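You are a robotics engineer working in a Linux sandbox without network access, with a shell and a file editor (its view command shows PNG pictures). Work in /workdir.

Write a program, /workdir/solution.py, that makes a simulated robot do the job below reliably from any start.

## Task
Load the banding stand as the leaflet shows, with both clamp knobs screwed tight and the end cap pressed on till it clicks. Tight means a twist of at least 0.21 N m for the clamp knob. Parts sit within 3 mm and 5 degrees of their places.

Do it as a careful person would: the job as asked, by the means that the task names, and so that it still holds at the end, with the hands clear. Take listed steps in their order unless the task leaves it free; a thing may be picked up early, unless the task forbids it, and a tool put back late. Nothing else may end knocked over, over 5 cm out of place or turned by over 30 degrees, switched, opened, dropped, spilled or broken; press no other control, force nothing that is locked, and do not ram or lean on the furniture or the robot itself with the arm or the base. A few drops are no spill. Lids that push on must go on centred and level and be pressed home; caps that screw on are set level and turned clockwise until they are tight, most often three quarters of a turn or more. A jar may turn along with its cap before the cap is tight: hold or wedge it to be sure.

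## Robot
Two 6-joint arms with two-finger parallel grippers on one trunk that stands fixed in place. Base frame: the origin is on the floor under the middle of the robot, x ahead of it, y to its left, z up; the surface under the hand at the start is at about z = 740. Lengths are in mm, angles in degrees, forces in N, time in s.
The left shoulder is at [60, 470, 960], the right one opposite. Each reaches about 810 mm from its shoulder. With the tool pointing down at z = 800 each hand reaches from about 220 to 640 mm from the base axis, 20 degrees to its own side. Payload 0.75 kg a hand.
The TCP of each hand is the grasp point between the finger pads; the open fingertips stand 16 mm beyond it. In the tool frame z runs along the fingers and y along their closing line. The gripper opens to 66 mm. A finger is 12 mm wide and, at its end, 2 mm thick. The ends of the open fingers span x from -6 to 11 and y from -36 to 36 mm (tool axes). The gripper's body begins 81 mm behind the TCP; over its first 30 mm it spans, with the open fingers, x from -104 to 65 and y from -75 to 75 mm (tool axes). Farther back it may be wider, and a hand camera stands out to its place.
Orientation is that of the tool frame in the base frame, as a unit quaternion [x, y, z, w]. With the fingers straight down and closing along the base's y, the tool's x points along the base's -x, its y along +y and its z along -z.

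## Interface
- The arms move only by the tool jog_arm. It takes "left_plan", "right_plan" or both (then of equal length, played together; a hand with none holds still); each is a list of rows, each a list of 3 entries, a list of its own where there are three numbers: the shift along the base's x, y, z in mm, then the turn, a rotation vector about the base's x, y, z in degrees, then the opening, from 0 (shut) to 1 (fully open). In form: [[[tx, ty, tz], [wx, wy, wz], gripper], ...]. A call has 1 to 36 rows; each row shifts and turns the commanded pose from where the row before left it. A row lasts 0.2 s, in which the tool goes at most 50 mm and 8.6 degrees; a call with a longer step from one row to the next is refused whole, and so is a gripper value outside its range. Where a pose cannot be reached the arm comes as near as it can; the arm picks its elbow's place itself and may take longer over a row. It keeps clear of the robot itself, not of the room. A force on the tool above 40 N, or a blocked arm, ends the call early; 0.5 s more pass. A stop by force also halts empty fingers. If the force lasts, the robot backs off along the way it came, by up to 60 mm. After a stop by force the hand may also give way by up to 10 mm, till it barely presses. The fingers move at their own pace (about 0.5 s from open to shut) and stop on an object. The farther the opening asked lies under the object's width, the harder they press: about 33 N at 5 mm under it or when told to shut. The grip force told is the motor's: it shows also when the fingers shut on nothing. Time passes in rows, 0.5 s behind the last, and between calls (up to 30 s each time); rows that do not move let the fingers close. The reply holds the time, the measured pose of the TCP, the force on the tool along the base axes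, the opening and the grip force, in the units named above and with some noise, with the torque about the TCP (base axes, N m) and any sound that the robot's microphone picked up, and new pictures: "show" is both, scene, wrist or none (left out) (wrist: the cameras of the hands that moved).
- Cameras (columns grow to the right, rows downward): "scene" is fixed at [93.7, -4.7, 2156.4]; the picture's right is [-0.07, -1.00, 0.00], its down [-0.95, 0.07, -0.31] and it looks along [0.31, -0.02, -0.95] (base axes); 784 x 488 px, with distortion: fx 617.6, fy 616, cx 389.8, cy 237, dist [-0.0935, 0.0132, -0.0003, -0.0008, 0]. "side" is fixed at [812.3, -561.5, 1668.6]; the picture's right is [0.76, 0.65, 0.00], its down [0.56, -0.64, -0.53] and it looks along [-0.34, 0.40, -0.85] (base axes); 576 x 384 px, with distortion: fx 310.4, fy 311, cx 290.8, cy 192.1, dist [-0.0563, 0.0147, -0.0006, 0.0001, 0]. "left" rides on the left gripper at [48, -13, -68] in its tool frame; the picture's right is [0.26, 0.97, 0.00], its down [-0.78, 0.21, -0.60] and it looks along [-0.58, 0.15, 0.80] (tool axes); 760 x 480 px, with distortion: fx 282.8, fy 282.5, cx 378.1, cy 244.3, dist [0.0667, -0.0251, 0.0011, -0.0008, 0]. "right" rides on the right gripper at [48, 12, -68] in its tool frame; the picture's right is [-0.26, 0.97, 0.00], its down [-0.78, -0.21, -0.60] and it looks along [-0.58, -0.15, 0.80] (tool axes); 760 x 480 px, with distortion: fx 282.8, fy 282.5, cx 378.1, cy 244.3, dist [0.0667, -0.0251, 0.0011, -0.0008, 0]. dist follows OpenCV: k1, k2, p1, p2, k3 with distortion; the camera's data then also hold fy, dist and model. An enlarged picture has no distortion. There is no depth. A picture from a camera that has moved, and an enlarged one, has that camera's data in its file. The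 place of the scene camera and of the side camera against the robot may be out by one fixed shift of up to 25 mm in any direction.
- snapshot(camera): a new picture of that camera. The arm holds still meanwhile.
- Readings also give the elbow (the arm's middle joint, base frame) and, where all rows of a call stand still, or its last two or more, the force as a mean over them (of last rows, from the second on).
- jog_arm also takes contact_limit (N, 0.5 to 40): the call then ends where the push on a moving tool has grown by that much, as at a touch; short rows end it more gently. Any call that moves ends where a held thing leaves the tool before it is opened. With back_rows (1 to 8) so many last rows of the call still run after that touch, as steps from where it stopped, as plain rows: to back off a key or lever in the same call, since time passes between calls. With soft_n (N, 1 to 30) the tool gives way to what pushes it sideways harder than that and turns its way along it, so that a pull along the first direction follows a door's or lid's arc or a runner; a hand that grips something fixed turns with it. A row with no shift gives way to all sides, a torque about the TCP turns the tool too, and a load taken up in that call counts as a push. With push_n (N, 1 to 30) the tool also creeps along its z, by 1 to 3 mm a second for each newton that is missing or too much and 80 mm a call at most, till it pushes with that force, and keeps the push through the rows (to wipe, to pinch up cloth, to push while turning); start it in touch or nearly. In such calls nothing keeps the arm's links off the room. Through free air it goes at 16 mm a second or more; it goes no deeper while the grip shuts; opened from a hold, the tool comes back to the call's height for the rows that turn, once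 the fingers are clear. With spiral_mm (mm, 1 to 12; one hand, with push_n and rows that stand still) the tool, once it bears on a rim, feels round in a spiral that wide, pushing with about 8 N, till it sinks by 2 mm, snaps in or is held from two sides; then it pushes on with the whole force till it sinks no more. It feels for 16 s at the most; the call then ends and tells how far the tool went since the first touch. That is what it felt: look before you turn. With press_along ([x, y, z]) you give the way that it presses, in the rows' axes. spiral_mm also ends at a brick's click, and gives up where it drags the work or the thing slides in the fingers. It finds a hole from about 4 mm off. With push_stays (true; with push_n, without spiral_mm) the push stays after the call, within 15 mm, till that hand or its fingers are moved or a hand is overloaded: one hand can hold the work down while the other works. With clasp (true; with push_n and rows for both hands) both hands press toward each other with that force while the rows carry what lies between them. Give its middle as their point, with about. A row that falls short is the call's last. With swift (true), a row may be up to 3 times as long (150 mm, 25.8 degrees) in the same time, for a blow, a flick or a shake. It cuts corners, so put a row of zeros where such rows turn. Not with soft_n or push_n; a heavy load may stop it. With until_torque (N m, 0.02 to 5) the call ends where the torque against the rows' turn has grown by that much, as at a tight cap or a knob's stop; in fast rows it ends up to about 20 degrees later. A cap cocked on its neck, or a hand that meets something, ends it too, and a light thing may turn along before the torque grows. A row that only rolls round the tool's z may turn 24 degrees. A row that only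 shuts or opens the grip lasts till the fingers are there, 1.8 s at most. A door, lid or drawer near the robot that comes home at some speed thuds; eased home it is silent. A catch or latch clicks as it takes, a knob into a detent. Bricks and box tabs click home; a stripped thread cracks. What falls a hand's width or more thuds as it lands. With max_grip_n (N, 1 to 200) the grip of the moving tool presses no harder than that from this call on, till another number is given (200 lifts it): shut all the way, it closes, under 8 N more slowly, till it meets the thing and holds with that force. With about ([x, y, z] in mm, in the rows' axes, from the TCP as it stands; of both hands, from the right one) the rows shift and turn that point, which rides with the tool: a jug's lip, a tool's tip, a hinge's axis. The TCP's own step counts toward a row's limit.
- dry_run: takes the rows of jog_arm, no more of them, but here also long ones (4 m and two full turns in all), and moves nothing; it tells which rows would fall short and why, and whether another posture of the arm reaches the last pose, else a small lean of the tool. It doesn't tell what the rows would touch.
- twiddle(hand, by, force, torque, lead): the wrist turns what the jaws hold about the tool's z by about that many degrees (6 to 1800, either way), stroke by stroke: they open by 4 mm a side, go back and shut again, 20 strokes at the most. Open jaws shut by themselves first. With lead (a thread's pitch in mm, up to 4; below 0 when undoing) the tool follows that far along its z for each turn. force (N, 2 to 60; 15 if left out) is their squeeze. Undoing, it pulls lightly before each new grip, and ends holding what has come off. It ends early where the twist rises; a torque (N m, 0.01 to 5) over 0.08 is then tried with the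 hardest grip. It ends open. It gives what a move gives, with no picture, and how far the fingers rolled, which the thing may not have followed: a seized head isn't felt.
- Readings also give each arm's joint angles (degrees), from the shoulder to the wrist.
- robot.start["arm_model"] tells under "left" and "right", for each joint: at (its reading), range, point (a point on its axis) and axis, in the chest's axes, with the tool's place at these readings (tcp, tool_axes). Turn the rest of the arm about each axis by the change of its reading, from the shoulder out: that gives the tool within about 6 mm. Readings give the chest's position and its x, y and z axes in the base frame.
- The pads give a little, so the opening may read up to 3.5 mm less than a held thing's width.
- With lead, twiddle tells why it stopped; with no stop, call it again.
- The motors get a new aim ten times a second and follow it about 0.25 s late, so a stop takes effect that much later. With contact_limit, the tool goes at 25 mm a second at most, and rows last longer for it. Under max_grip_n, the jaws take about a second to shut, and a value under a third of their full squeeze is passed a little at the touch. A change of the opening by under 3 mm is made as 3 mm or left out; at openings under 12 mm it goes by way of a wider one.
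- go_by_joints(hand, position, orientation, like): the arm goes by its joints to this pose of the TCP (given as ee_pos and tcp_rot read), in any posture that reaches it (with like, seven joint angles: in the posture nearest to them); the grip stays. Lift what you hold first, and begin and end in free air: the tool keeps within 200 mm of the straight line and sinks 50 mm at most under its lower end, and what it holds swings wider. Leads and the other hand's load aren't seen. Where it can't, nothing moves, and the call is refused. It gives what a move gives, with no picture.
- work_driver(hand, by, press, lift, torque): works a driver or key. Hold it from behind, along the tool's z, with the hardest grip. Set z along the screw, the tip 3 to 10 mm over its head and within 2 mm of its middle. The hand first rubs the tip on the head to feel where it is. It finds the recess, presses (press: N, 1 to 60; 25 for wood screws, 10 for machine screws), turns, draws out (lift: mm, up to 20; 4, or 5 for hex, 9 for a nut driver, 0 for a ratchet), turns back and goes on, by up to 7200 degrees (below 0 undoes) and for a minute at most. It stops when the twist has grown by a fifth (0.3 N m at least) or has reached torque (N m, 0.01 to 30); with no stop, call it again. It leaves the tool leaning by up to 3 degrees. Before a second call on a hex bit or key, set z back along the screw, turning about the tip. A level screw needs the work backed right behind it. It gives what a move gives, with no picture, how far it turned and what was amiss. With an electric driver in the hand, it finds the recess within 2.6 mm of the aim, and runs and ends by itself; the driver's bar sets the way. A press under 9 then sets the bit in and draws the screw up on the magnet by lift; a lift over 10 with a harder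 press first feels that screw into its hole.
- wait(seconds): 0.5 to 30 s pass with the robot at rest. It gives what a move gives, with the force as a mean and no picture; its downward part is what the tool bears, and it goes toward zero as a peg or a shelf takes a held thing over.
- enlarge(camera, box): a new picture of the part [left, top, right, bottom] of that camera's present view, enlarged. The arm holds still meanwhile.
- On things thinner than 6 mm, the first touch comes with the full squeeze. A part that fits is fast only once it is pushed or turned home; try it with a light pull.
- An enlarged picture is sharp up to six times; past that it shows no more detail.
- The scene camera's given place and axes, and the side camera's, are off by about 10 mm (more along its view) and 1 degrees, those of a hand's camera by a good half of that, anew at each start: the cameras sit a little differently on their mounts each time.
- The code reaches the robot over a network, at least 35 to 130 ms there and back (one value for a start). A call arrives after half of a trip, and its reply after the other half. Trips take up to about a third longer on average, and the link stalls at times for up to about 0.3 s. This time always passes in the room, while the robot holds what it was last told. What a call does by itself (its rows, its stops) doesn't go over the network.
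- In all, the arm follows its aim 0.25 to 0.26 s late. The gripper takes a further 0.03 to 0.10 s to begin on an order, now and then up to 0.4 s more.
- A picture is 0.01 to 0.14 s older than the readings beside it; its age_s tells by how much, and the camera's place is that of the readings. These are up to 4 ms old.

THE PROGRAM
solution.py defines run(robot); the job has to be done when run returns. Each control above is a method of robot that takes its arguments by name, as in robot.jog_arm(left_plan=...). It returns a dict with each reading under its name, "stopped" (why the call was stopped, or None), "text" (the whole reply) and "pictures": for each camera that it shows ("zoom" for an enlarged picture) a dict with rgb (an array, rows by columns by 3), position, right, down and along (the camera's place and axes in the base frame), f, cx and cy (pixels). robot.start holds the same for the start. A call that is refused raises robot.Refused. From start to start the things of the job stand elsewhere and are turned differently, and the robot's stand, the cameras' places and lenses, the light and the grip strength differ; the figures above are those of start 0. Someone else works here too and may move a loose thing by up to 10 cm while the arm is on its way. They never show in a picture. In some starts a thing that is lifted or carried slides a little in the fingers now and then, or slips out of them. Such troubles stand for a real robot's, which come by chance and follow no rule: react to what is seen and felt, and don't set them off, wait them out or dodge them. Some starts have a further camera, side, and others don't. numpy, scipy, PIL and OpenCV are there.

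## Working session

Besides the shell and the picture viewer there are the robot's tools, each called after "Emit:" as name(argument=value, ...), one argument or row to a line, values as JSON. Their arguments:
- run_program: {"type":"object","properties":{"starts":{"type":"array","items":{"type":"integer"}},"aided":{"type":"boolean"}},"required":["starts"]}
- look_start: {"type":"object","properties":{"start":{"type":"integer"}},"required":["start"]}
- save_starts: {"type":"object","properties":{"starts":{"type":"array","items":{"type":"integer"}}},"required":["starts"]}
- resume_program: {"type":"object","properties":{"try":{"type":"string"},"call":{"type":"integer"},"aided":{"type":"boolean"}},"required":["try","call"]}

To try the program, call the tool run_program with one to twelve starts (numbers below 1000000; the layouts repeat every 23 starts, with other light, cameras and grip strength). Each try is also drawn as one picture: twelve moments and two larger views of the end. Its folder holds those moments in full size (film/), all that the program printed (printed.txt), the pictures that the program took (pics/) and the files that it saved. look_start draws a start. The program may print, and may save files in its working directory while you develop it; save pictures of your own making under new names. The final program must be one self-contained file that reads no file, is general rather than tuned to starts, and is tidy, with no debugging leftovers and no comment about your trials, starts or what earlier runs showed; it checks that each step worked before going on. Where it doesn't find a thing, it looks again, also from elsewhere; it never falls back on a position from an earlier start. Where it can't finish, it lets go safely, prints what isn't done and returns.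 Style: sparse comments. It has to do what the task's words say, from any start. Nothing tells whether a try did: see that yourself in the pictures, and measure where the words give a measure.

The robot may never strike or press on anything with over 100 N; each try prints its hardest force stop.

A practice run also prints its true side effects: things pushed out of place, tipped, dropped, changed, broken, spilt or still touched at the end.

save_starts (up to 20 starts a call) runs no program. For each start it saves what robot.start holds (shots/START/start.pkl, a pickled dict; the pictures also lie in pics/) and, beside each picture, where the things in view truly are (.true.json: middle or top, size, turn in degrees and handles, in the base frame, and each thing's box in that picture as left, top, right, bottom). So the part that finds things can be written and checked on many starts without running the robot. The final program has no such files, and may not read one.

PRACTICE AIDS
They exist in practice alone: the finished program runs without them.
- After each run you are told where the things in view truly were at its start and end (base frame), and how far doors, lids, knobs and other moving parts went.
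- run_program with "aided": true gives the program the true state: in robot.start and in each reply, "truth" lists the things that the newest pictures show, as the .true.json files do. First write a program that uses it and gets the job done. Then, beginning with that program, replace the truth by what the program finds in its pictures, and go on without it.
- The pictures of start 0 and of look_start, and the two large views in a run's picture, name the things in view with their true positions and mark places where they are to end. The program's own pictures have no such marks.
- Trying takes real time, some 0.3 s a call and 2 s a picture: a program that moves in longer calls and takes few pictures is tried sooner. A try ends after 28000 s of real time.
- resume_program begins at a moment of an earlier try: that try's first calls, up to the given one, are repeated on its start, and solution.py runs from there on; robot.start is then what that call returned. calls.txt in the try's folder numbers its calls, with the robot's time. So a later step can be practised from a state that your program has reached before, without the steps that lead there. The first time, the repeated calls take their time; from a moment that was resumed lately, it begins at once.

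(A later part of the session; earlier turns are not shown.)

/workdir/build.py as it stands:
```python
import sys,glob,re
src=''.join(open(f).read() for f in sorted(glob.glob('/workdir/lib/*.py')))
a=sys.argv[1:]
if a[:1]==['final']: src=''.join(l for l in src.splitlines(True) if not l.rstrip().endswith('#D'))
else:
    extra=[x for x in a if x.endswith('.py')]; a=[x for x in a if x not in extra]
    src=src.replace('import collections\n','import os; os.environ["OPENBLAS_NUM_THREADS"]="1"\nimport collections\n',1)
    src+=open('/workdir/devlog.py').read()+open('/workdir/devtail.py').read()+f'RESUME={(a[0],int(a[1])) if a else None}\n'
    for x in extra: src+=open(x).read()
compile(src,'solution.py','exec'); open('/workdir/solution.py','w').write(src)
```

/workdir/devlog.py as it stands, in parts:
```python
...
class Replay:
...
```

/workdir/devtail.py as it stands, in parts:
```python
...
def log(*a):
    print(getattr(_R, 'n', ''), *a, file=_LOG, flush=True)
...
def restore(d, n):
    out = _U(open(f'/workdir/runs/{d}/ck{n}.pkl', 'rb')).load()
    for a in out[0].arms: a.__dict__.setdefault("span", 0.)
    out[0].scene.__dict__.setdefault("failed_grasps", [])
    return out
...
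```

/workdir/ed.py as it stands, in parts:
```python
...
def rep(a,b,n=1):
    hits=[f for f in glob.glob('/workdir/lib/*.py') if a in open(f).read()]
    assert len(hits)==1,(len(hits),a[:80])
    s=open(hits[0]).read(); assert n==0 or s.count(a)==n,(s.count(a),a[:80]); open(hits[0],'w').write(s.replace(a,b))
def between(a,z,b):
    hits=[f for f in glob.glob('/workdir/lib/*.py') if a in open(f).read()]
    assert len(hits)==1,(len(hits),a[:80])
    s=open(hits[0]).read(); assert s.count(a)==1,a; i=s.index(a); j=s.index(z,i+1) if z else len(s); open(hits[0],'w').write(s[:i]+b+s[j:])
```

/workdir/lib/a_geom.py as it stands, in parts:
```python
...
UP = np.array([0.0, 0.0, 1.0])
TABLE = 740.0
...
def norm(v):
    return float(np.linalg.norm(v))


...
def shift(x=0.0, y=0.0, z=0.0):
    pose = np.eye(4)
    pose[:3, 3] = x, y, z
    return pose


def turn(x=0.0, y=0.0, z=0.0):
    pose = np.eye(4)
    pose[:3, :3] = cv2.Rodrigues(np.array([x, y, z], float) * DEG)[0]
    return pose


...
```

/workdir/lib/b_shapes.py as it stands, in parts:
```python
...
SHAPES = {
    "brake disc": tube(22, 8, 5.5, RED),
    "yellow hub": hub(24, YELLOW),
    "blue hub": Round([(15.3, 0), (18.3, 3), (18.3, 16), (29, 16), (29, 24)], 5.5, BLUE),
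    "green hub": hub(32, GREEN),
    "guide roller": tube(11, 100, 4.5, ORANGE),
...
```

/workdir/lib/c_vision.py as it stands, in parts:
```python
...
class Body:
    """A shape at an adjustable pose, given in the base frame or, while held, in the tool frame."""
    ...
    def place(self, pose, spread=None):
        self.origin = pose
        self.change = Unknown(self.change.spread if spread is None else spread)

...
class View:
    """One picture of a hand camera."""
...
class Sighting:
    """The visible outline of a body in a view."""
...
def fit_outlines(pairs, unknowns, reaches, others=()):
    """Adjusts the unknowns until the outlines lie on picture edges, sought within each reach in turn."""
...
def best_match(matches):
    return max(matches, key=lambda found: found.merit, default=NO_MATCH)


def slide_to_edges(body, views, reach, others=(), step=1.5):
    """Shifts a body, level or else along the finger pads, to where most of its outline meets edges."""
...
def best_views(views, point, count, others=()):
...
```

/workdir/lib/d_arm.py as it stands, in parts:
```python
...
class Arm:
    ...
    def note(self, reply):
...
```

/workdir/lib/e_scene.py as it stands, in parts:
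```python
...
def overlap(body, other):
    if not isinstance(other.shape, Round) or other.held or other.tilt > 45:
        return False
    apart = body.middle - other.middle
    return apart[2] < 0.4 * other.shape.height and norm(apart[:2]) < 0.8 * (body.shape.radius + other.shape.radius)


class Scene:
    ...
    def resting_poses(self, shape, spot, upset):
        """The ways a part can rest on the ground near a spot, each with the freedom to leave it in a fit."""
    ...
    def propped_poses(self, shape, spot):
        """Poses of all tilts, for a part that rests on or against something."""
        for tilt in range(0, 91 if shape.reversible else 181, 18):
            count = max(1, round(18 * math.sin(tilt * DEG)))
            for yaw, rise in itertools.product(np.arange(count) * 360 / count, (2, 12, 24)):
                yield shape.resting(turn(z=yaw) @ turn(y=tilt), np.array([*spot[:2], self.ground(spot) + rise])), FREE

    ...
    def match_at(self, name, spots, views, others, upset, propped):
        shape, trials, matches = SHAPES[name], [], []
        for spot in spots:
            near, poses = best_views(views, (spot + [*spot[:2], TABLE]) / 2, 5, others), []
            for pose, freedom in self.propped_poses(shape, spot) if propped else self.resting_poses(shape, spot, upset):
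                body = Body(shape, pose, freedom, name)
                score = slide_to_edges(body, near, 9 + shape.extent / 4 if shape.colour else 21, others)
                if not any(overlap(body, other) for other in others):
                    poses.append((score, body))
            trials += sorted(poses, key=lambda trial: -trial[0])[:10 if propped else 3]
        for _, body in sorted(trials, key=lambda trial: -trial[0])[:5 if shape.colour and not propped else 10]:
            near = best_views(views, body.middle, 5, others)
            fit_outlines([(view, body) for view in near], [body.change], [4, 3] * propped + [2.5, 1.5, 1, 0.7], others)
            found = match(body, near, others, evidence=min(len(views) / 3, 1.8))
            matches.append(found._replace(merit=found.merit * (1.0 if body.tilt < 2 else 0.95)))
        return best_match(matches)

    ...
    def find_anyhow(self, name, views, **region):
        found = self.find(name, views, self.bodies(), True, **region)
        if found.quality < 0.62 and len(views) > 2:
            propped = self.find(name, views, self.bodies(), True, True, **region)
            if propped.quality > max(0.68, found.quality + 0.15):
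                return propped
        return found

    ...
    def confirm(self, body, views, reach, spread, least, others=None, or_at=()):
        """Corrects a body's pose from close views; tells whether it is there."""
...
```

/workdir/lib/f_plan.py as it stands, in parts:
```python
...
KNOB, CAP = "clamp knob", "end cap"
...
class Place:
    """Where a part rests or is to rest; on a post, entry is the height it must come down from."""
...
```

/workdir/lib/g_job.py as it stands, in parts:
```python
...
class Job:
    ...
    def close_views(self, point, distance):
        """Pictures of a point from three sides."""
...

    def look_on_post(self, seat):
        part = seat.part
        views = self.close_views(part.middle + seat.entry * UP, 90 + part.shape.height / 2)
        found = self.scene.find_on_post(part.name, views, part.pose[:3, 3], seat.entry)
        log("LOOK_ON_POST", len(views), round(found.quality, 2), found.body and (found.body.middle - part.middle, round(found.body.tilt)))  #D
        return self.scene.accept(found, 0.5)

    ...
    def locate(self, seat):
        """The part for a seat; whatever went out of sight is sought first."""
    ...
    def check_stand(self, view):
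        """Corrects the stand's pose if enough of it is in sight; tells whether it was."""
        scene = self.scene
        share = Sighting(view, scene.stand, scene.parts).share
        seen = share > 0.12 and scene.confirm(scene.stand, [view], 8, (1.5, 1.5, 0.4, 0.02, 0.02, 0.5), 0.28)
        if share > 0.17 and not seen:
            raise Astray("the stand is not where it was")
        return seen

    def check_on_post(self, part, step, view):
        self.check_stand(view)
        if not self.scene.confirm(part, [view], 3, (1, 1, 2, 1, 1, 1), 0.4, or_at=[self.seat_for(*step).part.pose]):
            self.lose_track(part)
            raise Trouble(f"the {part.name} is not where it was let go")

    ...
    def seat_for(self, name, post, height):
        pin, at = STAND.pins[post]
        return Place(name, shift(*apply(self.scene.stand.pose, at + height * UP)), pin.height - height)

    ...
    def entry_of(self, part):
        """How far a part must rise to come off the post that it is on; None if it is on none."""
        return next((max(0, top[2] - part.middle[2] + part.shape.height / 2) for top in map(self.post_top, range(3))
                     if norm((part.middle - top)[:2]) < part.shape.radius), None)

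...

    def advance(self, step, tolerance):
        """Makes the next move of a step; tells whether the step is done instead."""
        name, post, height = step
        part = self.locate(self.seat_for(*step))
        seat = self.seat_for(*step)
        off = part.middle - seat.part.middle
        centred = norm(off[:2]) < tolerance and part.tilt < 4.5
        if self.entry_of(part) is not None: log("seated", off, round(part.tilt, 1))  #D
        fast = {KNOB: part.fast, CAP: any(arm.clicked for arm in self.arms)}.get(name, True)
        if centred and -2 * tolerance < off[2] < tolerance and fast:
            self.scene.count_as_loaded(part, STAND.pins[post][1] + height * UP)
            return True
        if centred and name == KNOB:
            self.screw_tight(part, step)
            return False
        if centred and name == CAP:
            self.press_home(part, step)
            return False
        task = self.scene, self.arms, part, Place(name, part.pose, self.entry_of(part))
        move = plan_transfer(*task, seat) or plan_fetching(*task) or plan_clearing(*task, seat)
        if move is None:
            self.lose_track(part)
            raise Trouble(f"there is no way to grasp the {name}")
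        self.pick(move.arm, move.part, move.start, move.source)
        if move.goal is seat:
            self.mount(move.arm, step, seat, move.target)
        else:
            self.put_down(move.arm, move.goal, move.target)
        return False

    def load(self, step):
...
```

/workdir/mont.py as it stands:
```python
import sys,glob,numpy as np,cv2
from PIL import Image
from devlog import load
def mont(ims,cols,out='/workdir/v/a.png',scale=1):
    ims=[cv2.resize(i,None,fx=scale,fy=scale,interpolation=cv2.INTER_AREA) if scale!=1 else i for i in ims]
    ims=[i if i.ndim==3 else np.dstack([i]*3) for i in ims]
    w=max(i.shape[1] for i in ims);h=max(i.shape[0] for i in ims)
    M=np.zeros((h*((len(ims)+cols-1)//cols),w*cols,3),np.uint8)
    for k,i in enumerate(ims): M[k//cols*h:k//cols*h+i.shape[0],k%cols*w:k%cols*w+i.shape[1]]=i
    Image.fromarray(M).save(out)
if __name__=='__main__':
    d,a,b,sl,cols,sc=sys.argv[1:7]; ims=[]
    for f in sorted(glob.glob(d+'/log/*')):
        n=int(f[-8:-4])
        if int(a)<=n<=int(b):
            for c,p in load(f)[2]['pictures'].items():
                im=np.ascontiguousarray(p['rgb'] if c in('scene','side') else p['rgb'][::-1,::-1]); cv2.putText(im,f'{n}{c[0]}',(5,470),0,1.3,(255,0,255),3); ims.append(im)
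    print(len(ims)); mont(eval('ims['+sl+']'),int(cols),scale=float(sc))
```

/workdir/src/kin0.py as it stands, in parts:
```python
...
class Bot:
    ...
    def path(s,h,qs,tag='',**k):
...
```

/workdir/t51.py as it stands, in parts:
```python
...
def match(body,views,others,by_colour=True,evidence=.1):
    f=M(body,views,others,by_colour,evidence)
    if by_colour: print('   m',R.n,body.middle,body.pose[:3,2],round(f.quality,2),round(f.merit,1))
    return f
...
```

```bash
cd /workdir && cat > t52.py <<'EOF'
import dev,sys,re
from dev import *
dev._LOG=open('/dev/null','w')
def cases(pat='runs/0[2-4]*',names=None):
    for d in sorted(glob.glob(pat)):
        if not os.path.exists(d+'/out.txt') or not os.path.isdir(d+'/log'): continue
        cks=sorted(int(f.split('ck')[-1][:-4]) for f in glob.glob(d+'/ck*.pkl'))
        if not cks: continue
        for l in open(d+'/out.txt'):
            m=re.match(r'(\d+) LOOK_FOR (.+) (\d+) (\d) ([\d.]+) \(array\(\[(.*)\]\), (\d+)',l)
            if not m or (names and m[2] not in names): continue
            n=int(m[1]); at=np.array(eval('['+m[6]+']')); ck=max([c for c in cks if c<=n] or cks[:1])
            try:
                dev._R=R=Replay(d,n); job,_=restore(d[5:],ck); arms={a.side:a for a in job.arms}; views=[]; k=n; T=[]
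                while len(views)<int(m[4]):
                    r=load(f'{d}/log/{k:04d}.pkl')[2]
                    for c,p in r['pictures'].items():
                        arms[c].note(load(f'{d}/log/{k-1:04d}.pkl')[2]); views.insert(0,View(arms[c],p)); T+=r.get('truth',[])
                    k-=1
            except Exception as e: continue
            sc=job.scene; sc.parts=[p for p in sc.parts if p.name!=m[2] or (m[2]==KNOB and norm(p.middle-at)>120)]
            T=[t for t in T if all(w in t['name'] for w in m[2].split()) and norm(t['centre'][:2]-at[:2])<30]
            yield d[5:],n,m[2],int(m[3]),float(m[5]),at,sc,views,(T[0] if T else None)
def make(per,top):
    def match_at(self, name, spots, views, others, upset, propped):
        shape, trials, matches = SHAPES[name], [], []
        for spot in spots:
            near, poses = best_views(views, (spot + [*spot[:2], TABLE]) / 2, 5, others), []
            for pose, freedom in self.propped_poses(shape, spot) if propped else self.resting_poses(shape, spot, upset):
                body = Body(shape, pose, freedom, name)
                score = slide_to_edges(body, near, 9 + shape.extent / 4 if shape.colour else 21, others)
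                if not any(overlap(body, other) for other in others):
                    poses.append((score, body))
            trials += sorted(poses, key=lambda trial: -trial[0])[:10 if propped else per]
        for _, body in sorted(trials, key=lambda trial: -trial[0])[:top if shape.colour and not propped else 10]:
            near = best_views(views, body.middle, 5, others)
            fit_outlines([(view, body) for view in near], [body.change], [4, 3] * propped + [2.5, 1.5, 1, 0.7], others)
            found = match(body, near, others, evidence=min(len(views) / 3, 1.8))
            matches.append(found._replace(merit=found.merit * (1.0 if body.tilt < 2 else 0.95)))
        return best_match(matches)
    return match_at
if __name__=='__main__':
    for d,n,name,dist,q,at,sc,views,t in cases(sys.argv[1],sys.argv[2:] or None):
        out=[]
        for v in (make(3,5),make(8,10)):
            Scene.match_at=v; t0=time.time()
            f=sc.find_anyhow(name,views,around=at,reach=40)
            out.append((f.quality,f.body.tilt if f.body else -1,time.time()-t0))
        if abs(out[0][1]-out[1][1])>10 or out[0][0]<.6 or (t and abs(min(out[0][1],180-out[0][1])-min(t['tilt'],180-t['tilt']))>10):
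            print(d,n,name,dist,q,'true',t and t['tilt'],' | '.join('%.2f %3.0f %.1fs'%o for o in out),flush=True)
EOF
(python t52.py 'runs/0[2-4]*' 'end cap' 'clamp knob' 'paper roll' > /tmp/a.txt 2>&1 &) ; timeout 560 python t52.py 'runs/0[2-4]*' 'spacer sleeve' 'green hub' > /tmp/b.txt 2>&1; cat /tmp/a.txt /tmp/b.txt
```

```text
021_start8 63 clamp knob 130 0.29 true None 0.35  92 6.5s | 0.35  92 6.7s
021_start8 69 clamp knob 130 0.33 true None 0.34  91 6.6s | 0.34  91 6.5s
021_start8 74 clamp knob 130 0.25 true None 0.15  90 0.6s | 0.14  90 0.7s
023_start31 68 clamp knob 130 0.3 true None 0.14  88 0.6s | 0.14  88 0.7s
023_start31 72 clamp knob 130 0.26 true None 0.16  90 0.6s | 0.16  90 0.7s
023_start31 79 clamp knob 130 0.3 true None 0.14  89 6.2s | 0.14  89 6.4s
041_start45 63 end cap 130 0.5 true 88 0.50  91 4.8s | 0.51  90 4.9s
049_start6002 322 end cap 130 0.5 true 88 0.50   0 4.2s | 0.86  88 0.7s
021_start10 64 spacer sleeve 130 0.27 true None 0.47  84 3.0s | 0.47  84 2.9s
021_start10 70 spacer sleeve 130 0.26 true None 0.41  85 3.0s | 0.41  85 3.0s
021_start10 76 spacer sleeve 130 0.22 true None 0.42  89 3.2s | 0.42  89 3.1s
021_start10 133 spacer sleeve 130 0.51 true 90 0.60  90 5.2s | 0.60  90 5.0s
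022_start33 63 spacer sleeve 130 0.46 true 90 0.58  93 5.0s | 0.58  93 5.5s
035_start33 63 spacer sleeve 130 0.58 true 90 0.58  90 5.3s | 0.58  90 5.3s
041_start39 64 spacer sleeve 130 0.27 true None 0.27   0 4.5s | 0.27   0 4.5s
041_start39 70 spacer sleeve 130 0.22 true None 0.24  87 4.3s | 0.24  87 4.4s
041_start39 76 spacer sleeve 130 0.42 true 90 0.42  90 4.6s | 0.42  90 4.4s
041_start39 85 spacer sleeve 230 0.39 true 90 0.39  90 3.8s | 0.39  90 3.8s
041_start39 91 spacer sleeve 130 0.38 true 90 0.38  88 4.6s | 0.38  88 4.4s
041_start41 81 spacer sleeve 230 0.42 true None 0.42   0 3.4s | 0.42   0 3.9s
041_start41 87 spacer sleeve 130 0.21 true None 0.21   0 4.5s | 0.21   0 4.3s
041_start41 147 spacer sleeve 130 0.25 true None 0.26  92 4.2s | 0.28  96 4.1s
046_start31 78 spacer sleeve 230 0.43 true 90 0.43  90 4.1s | 0.43  90 3.9s
046_start5022 78 spacer sleeve 230 0.39 true 90 0.39  91 3.8s | 0.39  91 4.1s
047_start2400 128 spacer sleeve 230 0.44 true 90 0.44  89 4.1s | 0.44  89 3.9s
047_start2400 134 spacer sleeve 130 0.6 true 90 0.60  89 4.6s | 0.60  89 4.7s
047_start2400 155 spacer sleeve 230 0.52 true 90 0.52  90 3.8s | 0.52  90 4.1s
```

```bash
cd /workdir && cp -r lib old/lib_048 && cat ed.py && grep -l survey_data t*.py | tail -4; grep -n "check_stand\|check_on_post" lib/*.py; cat $(grep -l "survey_data" t*.py | sort -V | tail -1) | head -30
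```

```text
import glob
def rep(a,b,n=1):
    hits=[f for f in glob.glob('/workdir/lib/*.py') if a in open(f).read()]
    assert len(hits)==1,(len(hits),a[:80])
    s=open(hits[0]).read(); assert n==0 or s.count(a)==n,(s.count(a),a[:80]); open(hits[0],'w').write(s.replace(a,b))
def between(a,z,b):
    hits=[f for f in glob.glob('/workdir/lib/*.py') if a in open(f).read()]
    assert len(hits)==1,(len(hits),a[:80])
    s=open(hits[0]).read(); assert s.count(a)==1,a; i=s.index(a); j=s.index(z,i+1) if z else len(s); open(hits[0],'w').write(s[:i]+b+s[j:])
t24.py
t3.py
t5.py
t6.py
lib/g_job.py:182:    def check_stand(self, view):
lib/g_job.py:191:    def check_on_post(self, part, step, view):
lib/g_job.py:192:        self.check_stand(view)
lib/g_job.py:369:        sure = self.check_stand(view)
lib/g_job.py:452:        self.check_on_post(part, step, arm.look())
lib/g_job.py:468:        self.check_on_post(cap, step, arm.look())
lib/g_job.py:479:        self.check_on_post(cap, step, arm.look())
lib/g_job.py:529:            self.check_on_post(knob, step, arm.look())
lib/g_job.py:540:                return self.check_on_post(knob, step, arm.look())
# cache calibrated surveys
from fp import *
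def get(d):
    if os.path.exists(f'runs/{d}/log'): arms,views,T=survey_data('runs/'+d)
    else: arms,views,_=final_survey(d); T=None
    return arms,views,T
def cached(d):
    arms,views,T=get(d); f=f'sv/{d}.pkl'; S=Scene()
    if not os.path.exists(f):
        S.survey(arms,views)
        if d=='028_start14' and S.missing(): S.parts.append(Body(SHAPES['keeper disc'],shift(472.2,-318.7,748.3),FLAT,'keeper disc'))
        pickle.dump(([[u.x for u in a.errors+[a.eye]]+[a.level] for a in arms],[v.slack.x for v in views],[((BOARDS+[STAND]).index(b.shape),b.pose) for b in S.slabs],[(p.name,p.pose) for p in S.parts]),open(f,'wb'))
    A,V,B,P=pickle.load(open(f,'rb'))
    for a,xs in zip(arms,A):
        for u,x in zip(a.errors+[a.eye],xs): u.x=x
        a.level=xs[-1]
    for v,x in zip(views,V): v.slack.x=x; v.update()
    S.slabs=[Body((BOARDS+[STAND])[i],p) for i,p in B]; S.stand=S.slabs[-1]; S.parts=[Body(SHAPES[n],p,FLAT,n) for n,p in P]
    return arms,views,S
def allruns():
    out={}
    for d in sorted(os.listdir('runs')):
        if d>='019' and (os.path.exists(f'runs/{d}/log/0002.pkl') or not os.path.exists(f'runs/{d}/log')): out.setdefault(d.split('start')[1],d)
    return list(out.values())
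def mine(L): 
    return L[int(sys.argv[1])::2] if sys.argv[1] in '01' else [d for d in L if any(a in d for a in sys.argv[1:])]
if __name__=='__main__':
  for d in mine(allruns()):
    arms,views,S=cached(d); out=[]; rows=[]
    for i,p in enumerate(S.parts):
```

```bash
cd /workdir && cat lib/f_plan.py
```

```text
# ---------------------------------------------------------------- planning

# width between the pads, height of the lowest fingertip corner over the part's underside, length in touch
Grip = collections.namedtuple("Grip", "width low length")
GRIPS = {
    "brake disc": Grip(44, 1.3, 6), "keeper disc": Grip(58, 1.3, 6),
    "yellow hub": Grip(36.6, 10.5, 10), "green hub": Grip(36.6, 12, 17), "blue hub": Grip(58, 10, 14),
    "film reel": Grip(56, 70, 25), "paper roll": Grip(56, 7, 22),
    "guide roller": Grip(22, 74, 25), "spacer sleeve": Grip(22, 7, 22),
    "clamp knob": Grip(31.4, 3.5, 11), "end cap": Grip(18, 2.5, 9),
}
FLANGE_GRIP = Grip(58, 1.3, 6)
# tilts from which an overturned hub drops onto its underside
RIGHTING = {"yellow hub": (40, 55, 67), "green hub": (30, 45, 58), "blue hub": (50, 70, 84)}
HAND_BOXES = np.array([[[-36, -75, -97], [32, 75, -81]], [[-42, -45, -200], [42, 45, -97]],
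                       [[36, -28, -100], [66, 28, -62]], [[-104, -23, -135], [-30, 23, -99]]], float)
CARRIAGE = box((-24, 24), (0, 32), (-85, -62))
JAW_PLANES = [planes_of(piece) for piece in (FINGER, KNUCKLE, CARRIAGE)]
HAND_CORNERS = np.vstack([box(*limits.T) for limits in HAND_BOXES])
PAD = np.array([3.0, 0.0, 10.0])
LEANS = 0, 10, 18, 25, 31, 37, 43
ODD_LEANS = 49, 55, 70, 90, 110, 129, 137, -37, -43, -49, -55, -80, -122, -131, -137
KNOB, CAP = "clamp knob", "end cap"
KNOB_OPENING, ARC_STEP = 48.0, 5
Hold = collections.namedtuple("Hold", "cost tool width opening")
Transfer = collections.namedtuple("Transfer", "cost arm part start goal source target")


def grip_for(name, lean):
    return FLANGE_GRIP if name in ("yellow hub", "green hub") and lean in ODD_LEANS else GRIPS[name]


def grasp_pose(name, lean):
    """The tool in the part's frame, leaning so far from the part's axis."""
    grip, (_, low, high) = grip_for(name, lean), max(SHAPES[name].walls)
    pad = np.array([3.15 + 5.15 * math.sin(2 * lean * DEG), 0, 16 - grip.length / 6 - 4 * (60 < abs(lean) < 120)])
    tool = turn(y=180 - lean) @ shift(*-pad)
    tips = apply(tool, FINGER[:2])[:, 2]
    if abs(lean) <= 60:
        return shift(z=grip.low - tips.min()) @ tool
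    return shift(z=(low + high) / 2 if abs(lean) < 120 else high - 1.5 - tips.max()) @ tool


def distance_to_segment(points, a, b):
    along = np.clip((points - a) @ (b - a) / ((b - a) @ (b - a)), 0, 1)
    return np.linalg.norm(points - a - along[:, None] * (b - a), axis=1)


class Obstacles:
    """Tells how much room an arm has to spare."""

    def __init__(self, scene, without=None, allowance=0.0):
        self.scene, self.allowance = scene, allowance
        resting = [body for body in scene.bodies(without) if not body.held]
        self.points = np.vstack([apply(body.pose, body.shape.skin(5.0)) for body in resting])
        self.leaflet = max([scene.stand.middle[0] + 170] + [p.middle[0] + 45 for p in scene.parts if not p.held])

    @staticmethod
    def hand_room(local, width):
        jaw = np.stack([local[:, 0], np.abs(local[:, 1]) - width / 2, local[:, 2]], 1)
        jaw = jaw[(np.abs(jaw - [0, 15, -35]) < [55, 45, 80]).all(1)]
        rooms = [(jaw @ planes[:, :3].T + planes[:, 3]).max(1).min(initial=30) - need
                 for planes, need in zip(JAW_PLANES, (1.5, 3, 4))]
        local = local[local[:, 2] < -30]
        outside = np.maximum(HAND_BOXES[:, :1] - local, local - HAND_BOXES[:, 1:]).clip(0)
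        return min(*rooms, math.sqrt((outside ** 2).sum(-1).min(initial=1200)) - 5)

    def room(self, arm, q, width, held=None):
        elbow, wrist, tool = arm.base() @ arm_frames(arm.side, q)
        points = self.points[np.abs(self.points[:, :2] - (tool[:2, 3] + wrist[:2, 3]) / 2).max(1) < 260]
        rooms = [self.hand_room(apply(inverse(tool), points), width),
                 distance_to_segment(points[::3], wrist[:3, 3], elbow[:3, 3]).min(initial=99) - 58]
        corners = apply(tool, HAND_CORNERS)
        tips = apply(tool, np.vstack([(np.vstack([FINGER, KNUCKLE]) + [0, width / 2, 0]) * [1, s, 1] for s in (-1, 1)]))
        ahead, up = corners[:, 0], corners[:, 2] - TABLE
        rooms += [(corners[:, 2] - self.scene.ground(corners)).min() - 5,
                  20 * ((tips[:, 2] - self.scene.ground(tips)).min() - 0.2),
                  (self.leaflet + 0.15 * up - ahead)[up < 290].min(initial=99),
                  ahead[up < 200].min(initial=999) - 200]
        if held:
            local, shape = apply(inverse(tool @ held.pose), points), held.shape
            rooms.append(np.maximum(np.hypot(local[:, 0], local[:, 1]) - shape.radius,
                                    np.abs(local[:, 2] - shape.height / 2) - shape.height / 2).min(initial=99) - 2)
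            rim = apply(tool @ held.pose, np.vstack([ring(r, z, 20)[:, :3] for r, z in shape.profile]))
            rooms.append((rim[:, 2] - self.scene.ground(rim)).min() - 2)
        return min(rooms) + self.allowance

    def route(self, arm, goal):
        """A joint path to the goal, over the things in between."""
        start, width, options = arm.q, max(arm.width, arm.opening), []
        first, last = (self.room(arm, q, width, arm.held) for q in (start, goal))
        for height in TABLE + np.array([0, 70, 110, 150, 190, 230, 270, 320]):
            stops = [start, arm.raised(start, height), arm.raised(goal, height), goal]
            path = [q for a, b in zip(stops, stops[1:]) if np.abs(a - b).max() > 0.01 for q in swing(a, b)] or [goal]
            fine = np.array([(a + b) / 2 if half else b for a, b in zip([start] + path, path) for half in (1, 0)])
            spare = math.inf
            for i, q in enumerate(fine):
                need = min(16, first - 2 + 3 * i, last - 2 + 3 * (len(fine) - 1 - i))
                spare = min(spare, self.room(arm, q, width, arm.held) - need)
                if spare < -12:
                    break
            if spare >= 0:
                return path
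            options.append((spare, path))
        spare, path = max(options, key=lambda option: option[0])
        if spare < -12:
            raise Trouble("no free way for the arm")
        return path


def posture_cost(q):
    return (max(0, 55 - q[2]) / 14) ** 2 + (max(0, 28 - q[4]) / 10) ** 2 + (q[3] / 80) ** 2 + (q[5] / 140) ** 4


def approach_poses(tool, part):
    """Where the hand stops on its way to a grasp: for a first look, and just clear of the part."""
    axis = part.pose[:3, 2] * np.sign(part.pose[2, 2])
    axis = axis if axis[2] > 0.6 else unit(UP - tool[2, 1] * tool[:3, 1])
    top = max((apply(part.pose, ring(r, z, 20)[:, :3]) @ axis).max() for r, z in part.shape.profile)
    near = shift(*axis * (top - (apply(tool, FINGER[:2]) @ axis).min() + 3)) @ tool @ shift(z=-8)
    return [shift(z=10) @ near @ shift(z=-55), near]


def best_hold(arm, obstacles, tools, passage, width):
    """The tool pose whose passage suits the arm best and leaves the most room."""
    rated, best = [], None
    openings = sorted({min(width + spare, FULL_OPENING) for spare in (14, 7)}, reverse=True) if width else [0]
    for tool in tools:
        if tool[2, 2] > -0.45 or not within_limits(arm.solve(tool)):
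            continue
        path = [arm.solve(pose) for pose in passage(tool)]
        if all(within_limits(q) for q in path) and np.abs(np.diff(path, axis=0)).max() < 45:
            lean = angle_between(tool[:3, 2], -UP)
            cost = max(map(posture_cost, path)) + ((lean - 15) / 28) ** 2 + max(0, lean - 56) / 2
            cost += 3 * sum(norm((tool - failed)[:3, 3]) < 20 and abs(tool[:3, 1] @ failed[:3, 1]) > 0.88
                            for failed in obstacles.scene.failed_grasps)
            rated.append((cost + (tool[2, 1] / 0.2) ** 2 + 2 * max(0, tool[2, 0]), tool, path))
    for cost, tool, path in sorted(rated, key=lambda item: item[0]):
        for rank, opening in enumerate(openings):
            if best and cost + 0.7 * rank >= best.cost:
                break
            room = math.inf
            for q in path[::-1]:
                room = min(room, obstacles.room(arm, q, opening))
                if room < 0:
                    break
            else:
                total = cost + 0.7 * rank + 3 * math.exp(-room / 3)
                if not best or total < best.cost:
                    best = Hold(total, tool, width, opening)
    return best


def subdivided(poses, pace):
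    out = poses[:1]
    for a, b in zip(poses, poses[1:]):
        count = max(1, math.ceil(norm(b[:3, 3] - a[:3, 3]) / pace))
        out += [shift(*(b - a)[:3, 3] * (i + 1) / count) @ a for i in range(count)]
    return out


class Place:
    """Where a part rests or is to rest; on a post, entry is the height it must come down from."""

    def __init__(self, name, pose, entry=None):
        self.part, self.entry = Body(SHAPES[name], pose, FLAT, name), entry

    def passage(self, tool):
        if self.entry is None:
            return subdivided(approach_poses(tool, self.part) + [tool], 30)
        above = shift(z=self.entry + 16) @ tool
        return subdivided([shift(z=8) @ above @ shift(z=-18), above, tool], 30)

    def hold_with(self, arm, obstacles, grasp, width):
        pose, shape = self.part.pose, self.part.shape
        grasps = [grasp] + [shape.flip @ grasp] * shape.reversible
        tools = [pose @ turn(z=yaw) @ grasp for grasp in grasps for yaw in range(0, 360, 10)]
        if abs(self.part.tilt - 90) < 80:
            tips = np.array([apply(tool, box(FINGER[:2, 0], (-width / 2 - 7, width / 2 + 7), [16])) for tool in tools])
            lifts = (obstacles.scene.ground(tips) + 1.2 - tips[..., 2]).max(1).clip(0, 2.5)
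            tools = [shift(z=lift) @ tool for lift, tool in zip(lifts, tools)]
        return best_hold(arm, obstacles, tools, self.passage, width)


def turning_arc(arm, obstacles, point, lean):
    """The longest clockwise run of tool poses, by whole facets, round a knob whose underside is at the point."""
    grasp, run, best, last = grasp_pose(KNOB, lean), [], [], None
    tools = [shift(*point) @ turn(z=-yaw) @ grasp for yaw in range(0, 360, ARC_STEP)]
    postures = [arm.solve(tool) for tool in tools]
    free = [fit_to_turn(arm, obstacles, q) for q in postures]
    for tool, q, fit in 2 * list(zip(tools, postures, free)):
        if not fit or run and np.abs(q - last).max() > 2.4 * ARC_STEP:
            run = []
        if fit:
            run, last = run + [tool], q
        best = max(best, run, key=len)
    spare = (len(best) - 1) % (30 // ARC_STEP)
    return best[spare // 2:len(best) - (spare + 1) // 2]


def fit_to_turn(arm, obstacles, q):
    return within_limits(q) and q[2] > 36 and q[4] > 18 and obstacles.room(arm, q, KNOB_OPENING) > 1


def plan_transfer(scene, arms, part, start, seat, pinched=False):
    """The first pick-and-place of the cheapest way to the seat, by way of the table where need be."""
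    obstacles, shape, upright = Obstacles(scene, part, 1.4 * pinched), part.shape, part.tilt < 50
    leans = [lean for lean in LEANS + ODD_LEANS * (pinched or not upright) if Obstacles.hand_room(
        apply(inverse(grasp_pose(part.name, lean)), shape.skin(4.0)), grip_for(part.name, lean).width + 7) > -0.5]

    @functools.cache
    def hold(place, arm, lean):
        return place.hold_with(arm, obstacles, grasp_pose(part.name, lean), grip_for(part.name, lean).width)

    @functools.cache
    def transfer(a, b):
        options = []
        for arm, lean in itertools.product(arms, leans):
            ends = [a, b] if b is not seat else [b, a]
            if all(hold(end, arm, lean) for end in ends):
                source, target = hold(a, arm, lean), hold(b, arm, lean)
                # a hand that leans far cannot judge a post's distance well
                risk = 14 if b.entry is not None and lean in ODD_LEANS else 2
                options.append(Transfer(source.cost + target.cost + risk, arm, part, a, b, source, target))
        return min(options, key=lambda option: option.cost, default=None)

    def cheapest(chains):
        rated = [(sum(transfer(*leg).cost for leg in zip(chain, chain[1:])), transfer(*chain[:2]))
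                 for chain in chains if all(transfer(*leg) for leg in zip(chain, chain[1:]))]
        return min(rated, key=lambda item: item[0], default=(math.inf, None))

    def spots_near(*wishes):
        spots = scene.free_spots(part)
        return spots[sorted({np.linalg.norm(spots[:, :2] - wish, axis=1).argmin() for wish in wishes if len(spots)})]

    def tilted(tilt, rise=0):
        return [Place(part.name, shape.resting(turn(z=yaw) @ turn(y=tilt), spot + rise * UP))
                for spot in spots_near((380, 230 * side)) for yaw in range(0, 180 if shape.reversible else 360, 30)]

    chains, side = [[start, seat]], np.sign(part.middle[1])
    if cheapest(chains)[0] > 7:
        spots = spots_near((340, 0), (300, 70), (300, -70), (370, 300 * side))
        stands = [Place(part.name, shift(*spot)) for spot in spots]
        chains += [[start, stand, seat] for stand in stands]
        if cheapest(chains)[0] > 16:
            can_lie = not upright and shape.height > 0.9 * shape.radius
            lying = tilted(118 if part.name == "green hub" else 90) if can_lie else []
            chains += [[start, stop, stand, seat] for stop in stands + lying for stand in stands if stop is not stand]
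            chains += [[start, stop, seat] for stop in lying]
            for tilt in RIGHTING.get(part.name, ()):
                if not upright and cheapest(chains)[1] is None:
                    chains += [[start, *stop, brink] for brink in tilted(tilt, 6) for stop in [(), *zip(lying)]]
            if pinched and cheapest(chains)[1] is None and shape.height < 1.2 * shape.radius:
                chains += [[start, brink] for brink in tilted(22, 3) if any(transfer(stand, seat) for stand in stands)]
    cost, first = cheapest(chains)  #D
    if first: log("plan", part.name, first.arm.side, round(cost, 1), "direct" if first.goal is seat else first.goal.part.middle, "tilt", round(part.tilt), *[(round(float(h.cost), 1), round(angle_between(h.tool[:3, 2], -UP)), first.arm.solve(h.tool).round().astype(int).tolist()) for h in (first.source, first.target)])  #D
    first = cheapest(chains)[1]
    return first if first or pinched else plan_transfer(scene, arms, part, start, seat, True)


def squared(pose, shape):
    """A part's pose in the tool frame once the shutting fingers have turned and centred it."""
    axis = pose[:3, 2]
    pose = turn_about(PAD, aligning(axis, axis * ([0, 1, 0] if abs(axis[1]) > 0.8 else [1, 0, 1]))) @ pose
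    return shift(y=-apply(pose, shape.middle)[1]) @ pose


def pinches(part):
    """Tool poses round a small part, across it or by its ends and more or less askew, with the widths they shut on."""
    shape, axis = part.shape, part.pose[:3, 2]
    inset, depth = min(15, shape.height / 2), 0.6 * min(shape.radius, shape.height / 2)
    tools = [tool_pose(apply(part.pose, z * UP), azimuth, lean) @ turn(z=roll) @ shift(-PAD[0], 0, depth - 16)
             for z in {inset, shape.height / 2, shape.height - inset} for lean in (12, 26, 38, 47, 54)
             for azimuth in range(0, 360, 15) for roll in (0, 15, -15, 35, -35, 90, -90, 180, 165, -165, 145, -145)]
    tools = [tool for tool in tools if abs(tool[2, 1]) < 0.37]
    yield [tool for tool in tools if abs(tool[:3, 1] @ axis) < 0.65], 2 * shape.radius
    if shape.height < 40:
        yield [tool for tool in tools if abs(tool[:3, 1] @ axis) > 0.93], shape.height


def plan_fetching(scene, arms, part, start):
    """A pick-and-place that brings a small part out into the open when no proper grasp reaches it."""
    shape, options = part.shape, []
    if shape.radius > 20 or start.entry is not None:
        return None
    everything, obstacles = Obstacles(scene, allowance=1.0), Obstacles(scene, part)
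    for (tools, width), arm, extra in itertools.product(pinches(part), arms, (0, 14)):
        hold = best_hold(arm, everything, tools, start.passage, width + extra)
        if hold:
            options.append((arm, hold._replace(width=width)))
    for arm, source in sorted(options, key=lambda option: option[1].cost):
        grasp = inverse(squared(inverse(source.tool) @ part.pose, shape))
        wish = [340, 0.55 * SHOULDER[arm.side][1], TABLE]
        spots = sorted(scene.free_spots(part), key=lambda spot: norm(spot - wish))[:12:4]
        for spot, yaw in itertools.product(spots, range(0, 360, 30)):
            goal = Place(part.name, shape.resting(turn(z=yaw) @ turn(y=90 * round(part.tilt / 90)), spot))
            target = goal.hold_with(arm, obstacles, grasp, source.width)
            if target and target.cost < 5:
                log("FETCH", arm.side, round(source.cost, 1), source.width, source.opening, round(angle_between(source.tool[:3, 2], -UP)), round(angle_between(source.tool[:3, 1], part.pose[:3, 2])), round(source.tool[2, 1], 2), goal.part.middle)  #D
                return Transfer(source.cost + target.cost, arm, part, start, goal, source, target)
    return None


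def plan_clearing(scene, arms, part, start, seat):
    """A pick-and-place that takes a loose neighbour out of a part's way."""
    near = [other for other in scene.parts if other is not part and norm((other.middle - part.middle)[:2]) < 200]
    near.sort(key=lambda other: norm(other.middle - part.middle) - other.shape.height)
    for gone in [[other] for other in near] + [near] * (len(near) > 1):
        cleared = copy.copy(scene)
        cleared.parts = [other for other in scene.parts if other not in gone]
        for other in gone if plan_transfer(cleared, arms, part, start, seat) else ():
            wish = [330, math.copysign(300, other.middle[1]), TABLE]
            spots = [spot for spot in scene.free_spots(other) if norm(spot - part.middle) > 210]
            for spot in sorted(spots, key=lambda spot: norm(spot - wish))[:12:4]:
                move = plan_transfer(scene, arms, other, Place(other.name, other.pose), Place(other.name, shift(*spot)))
                if move:
                    return move
    return None
```

```bash
cd /workdir && cat > x/e106.py <<'EOF'
from ed import *
rep('''        shape, trials, matches = SHAPES[name], [], []
        for spot in spots:''','''        shape, trials, matches = SHAPES[name], [], []
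        # the cap looks much alike from all sides, so more of its poses are fitted
        each, in_all = (10, 10) if propped else (8, 14) if name == CAP else (3, 5 if shape.colour else 10)
        for spot in spots:''')
rep('''[:10 if propped else 3]''','''[:each]''')
rep('''[:5 if shape.colour and not propped else 10]''','''[:in_all]''')
rep('''    def look_on_post(self, seat):
        part = seat.part
        views = self.close_views(part.middle + seat.entry * UP, 90 + part.shape.height / 2)
''','''    def views_of_post(self, seat):
        return self.close_views(seat.part.middle + seat.entry * UP, 90 + seat.part.shape.height / 2)

    def look_on_post(self, seat):
        part, views = seat.part, self.views_of_post(seat)
''')
rep('''    def check_stand(self, view):''','''    def check_stand(self, *views):''')
rep('''        share = Sighting(view, scene.stand, scene.parts).share
        seen = share > 0.12 and scene.confirm(scene.stand, [view], 8,''','''        share = max(Sighting(view, scene.stand, scene.parts).share for view in views)
        seen = share > 0.12 and scene.confirm(scene.stand, views, 8,''')
rep('''    def check_on_post(self, part, step, view):
        self.check_stand(view)
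        if not self.scene.confirm(part, [view], 3,''','''    def check_on_post(self, part, step, *views):
        self.check_stand(*views)
        if not self.scene.confirm(part, views, 3,''')
between('''    def advance(self, step, tolerance):''','''            self.scene.count_as_loaded''','''    def seating(self, part, step, tolerance):
        """Whether a part is centred and level on its post, and whether it is all the way down."""
        off = part.middle - self.seat_for(*step).part.middle
        if self.entry_of(part) is not None: log("seated", off, round(part.tilt, 1))  #D
        return norm(off[:2]) < tolerance and part.tilt < 4.5, -2 * tolerance < off[2] < tolerance

    def look_again(self, part, step):
        """Measures a part that seems amiss on its post, together with the stand and from several sides."""
        seat = self.seat_for(*step)
        views = self.views_of_post(seat) if norm((part.middle - seat.part.middle)[:2]) < 12 else []
        if views:
            self.check_on_post(part, step, *views)

    def advance(self, step, tolerance):
        """Makes the next move of a step; tells whether the step is done instead."""
        name, post, height = step
        part = self.locate(self.seat_for(*step))
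        fast = {KNOB: part.fast, CAP: any(arm.clicked for arm in self.arms)}.get(name, True)
        centred, down = self.seating(part, step, tolerance)
        if not centred or fast and not down:
            self.look_again(part, step)
            centred, down = self.seating(part, step, tolerance)
        if centred and down and fast:
''')
rep('''        task = self.scene, self.arms, part, Place(name, part.pose, self.entry_of(part))
''','''        seat = self.seat_for(*step)
        task = self.scene, self.arms, part, Place(name, part.pose, self.entry_of(part))
''')
EOF
PYTHONPATH=. python x/e106.py && cat > x/second.py <<'EOF'
_adv = Job.advance
_rng = np.random.default_rng(1)
def _advance(self, step, tolerance):
    seat = self.seat_for(*step)
    for p in self.scene.parts:
        if p.name == step[0] and norm((p.middle - seat.part.middle)[:2]) < 4 and not getattr(p, 'teased', False) and (p.name != KNOB or p.fast):
            p.teased = True
            log("FIRST", p.middle - seat.part.middle, round(p.tilt, 1))
            self.scene.stand.place(shift(*5 * turn(z=_rng.uniform(0, 360))[:3, 0]) @ self.scene.stand.pose)
    return _adv(self, step, tolerance)
Job.advance = _advance
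EOF
python build.py x/second.py; sed -n '/def seating/,/def load/p' lib/g_job.py
```

```text
    def seating(self, part, step, tolerance):
        """Whether a part is centred and level on its post, and whether it is all the way down."""
        off = part.middle - self.seat_for(*step).part.middle
        if self.entry_of(part) is not None: log("seated", off, round(part.tilt, 1))  #D
        return norm(off[:2]) < tolerance and part.tilt < 4.5, -2 * tolerance < off[2] < tolerance

    def look_again(self, part, step):
        """Measures a part that seems amiss on its post, together with the stand and from several sides."""
        seat = self.seat_for(*step)
        views = self.views_of_post(seat) if norm((part.middle - seat.part.middle)[:2]) < 12 else []
        if views:
            self.check_on_post(part, step, *views)

    def advance(self, step, tolerance):
        """Makes the next move of a step; tells whether the step is done instead."""
        name, post, height = step
        part = self.locate(self.seat_for(*step))
        fast = {KNOB: part.fast, CAP: any(arm.clicked for arm in self.arms)}.get(name, True)
        centred, down = self.seating(part, step, tolerance)
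        if not centred or fast and not down:
            self.look_again(part, step)
            centred, down = self.seating(part, step, tolerance)
        if centred and down and fast:
            self.scene.count_as_loaded(part, STAND.pins[post][1] + height * UP)
            return True
        if centred and name == KNOB:
            self.screw_tight(part, step)
            return False
        if centred and name == CAP:
            self.press_home(part, step)
            return False
        seat = self.seat_for(*step)
        task = self.scene, self.arms, part, Place(name, part.pose, self.entry_of(part))
        move = plan_transfer(*task, seat) or plan_fetching(*task) or plan_clearing(*task, seat)
        if move is None:
            self.lose_track(part)
            raise Trouble(f"there is no way to grasp the {name}")
        self.pick(move.arm, move.part, move.start, move.source)
        if move.goal is seat:
            self.mount(move.arm, step, seat, move.target)
        else:
            self.put_down(move.arm, move.goal, move.target)
        return False

    def load(self, step):
```

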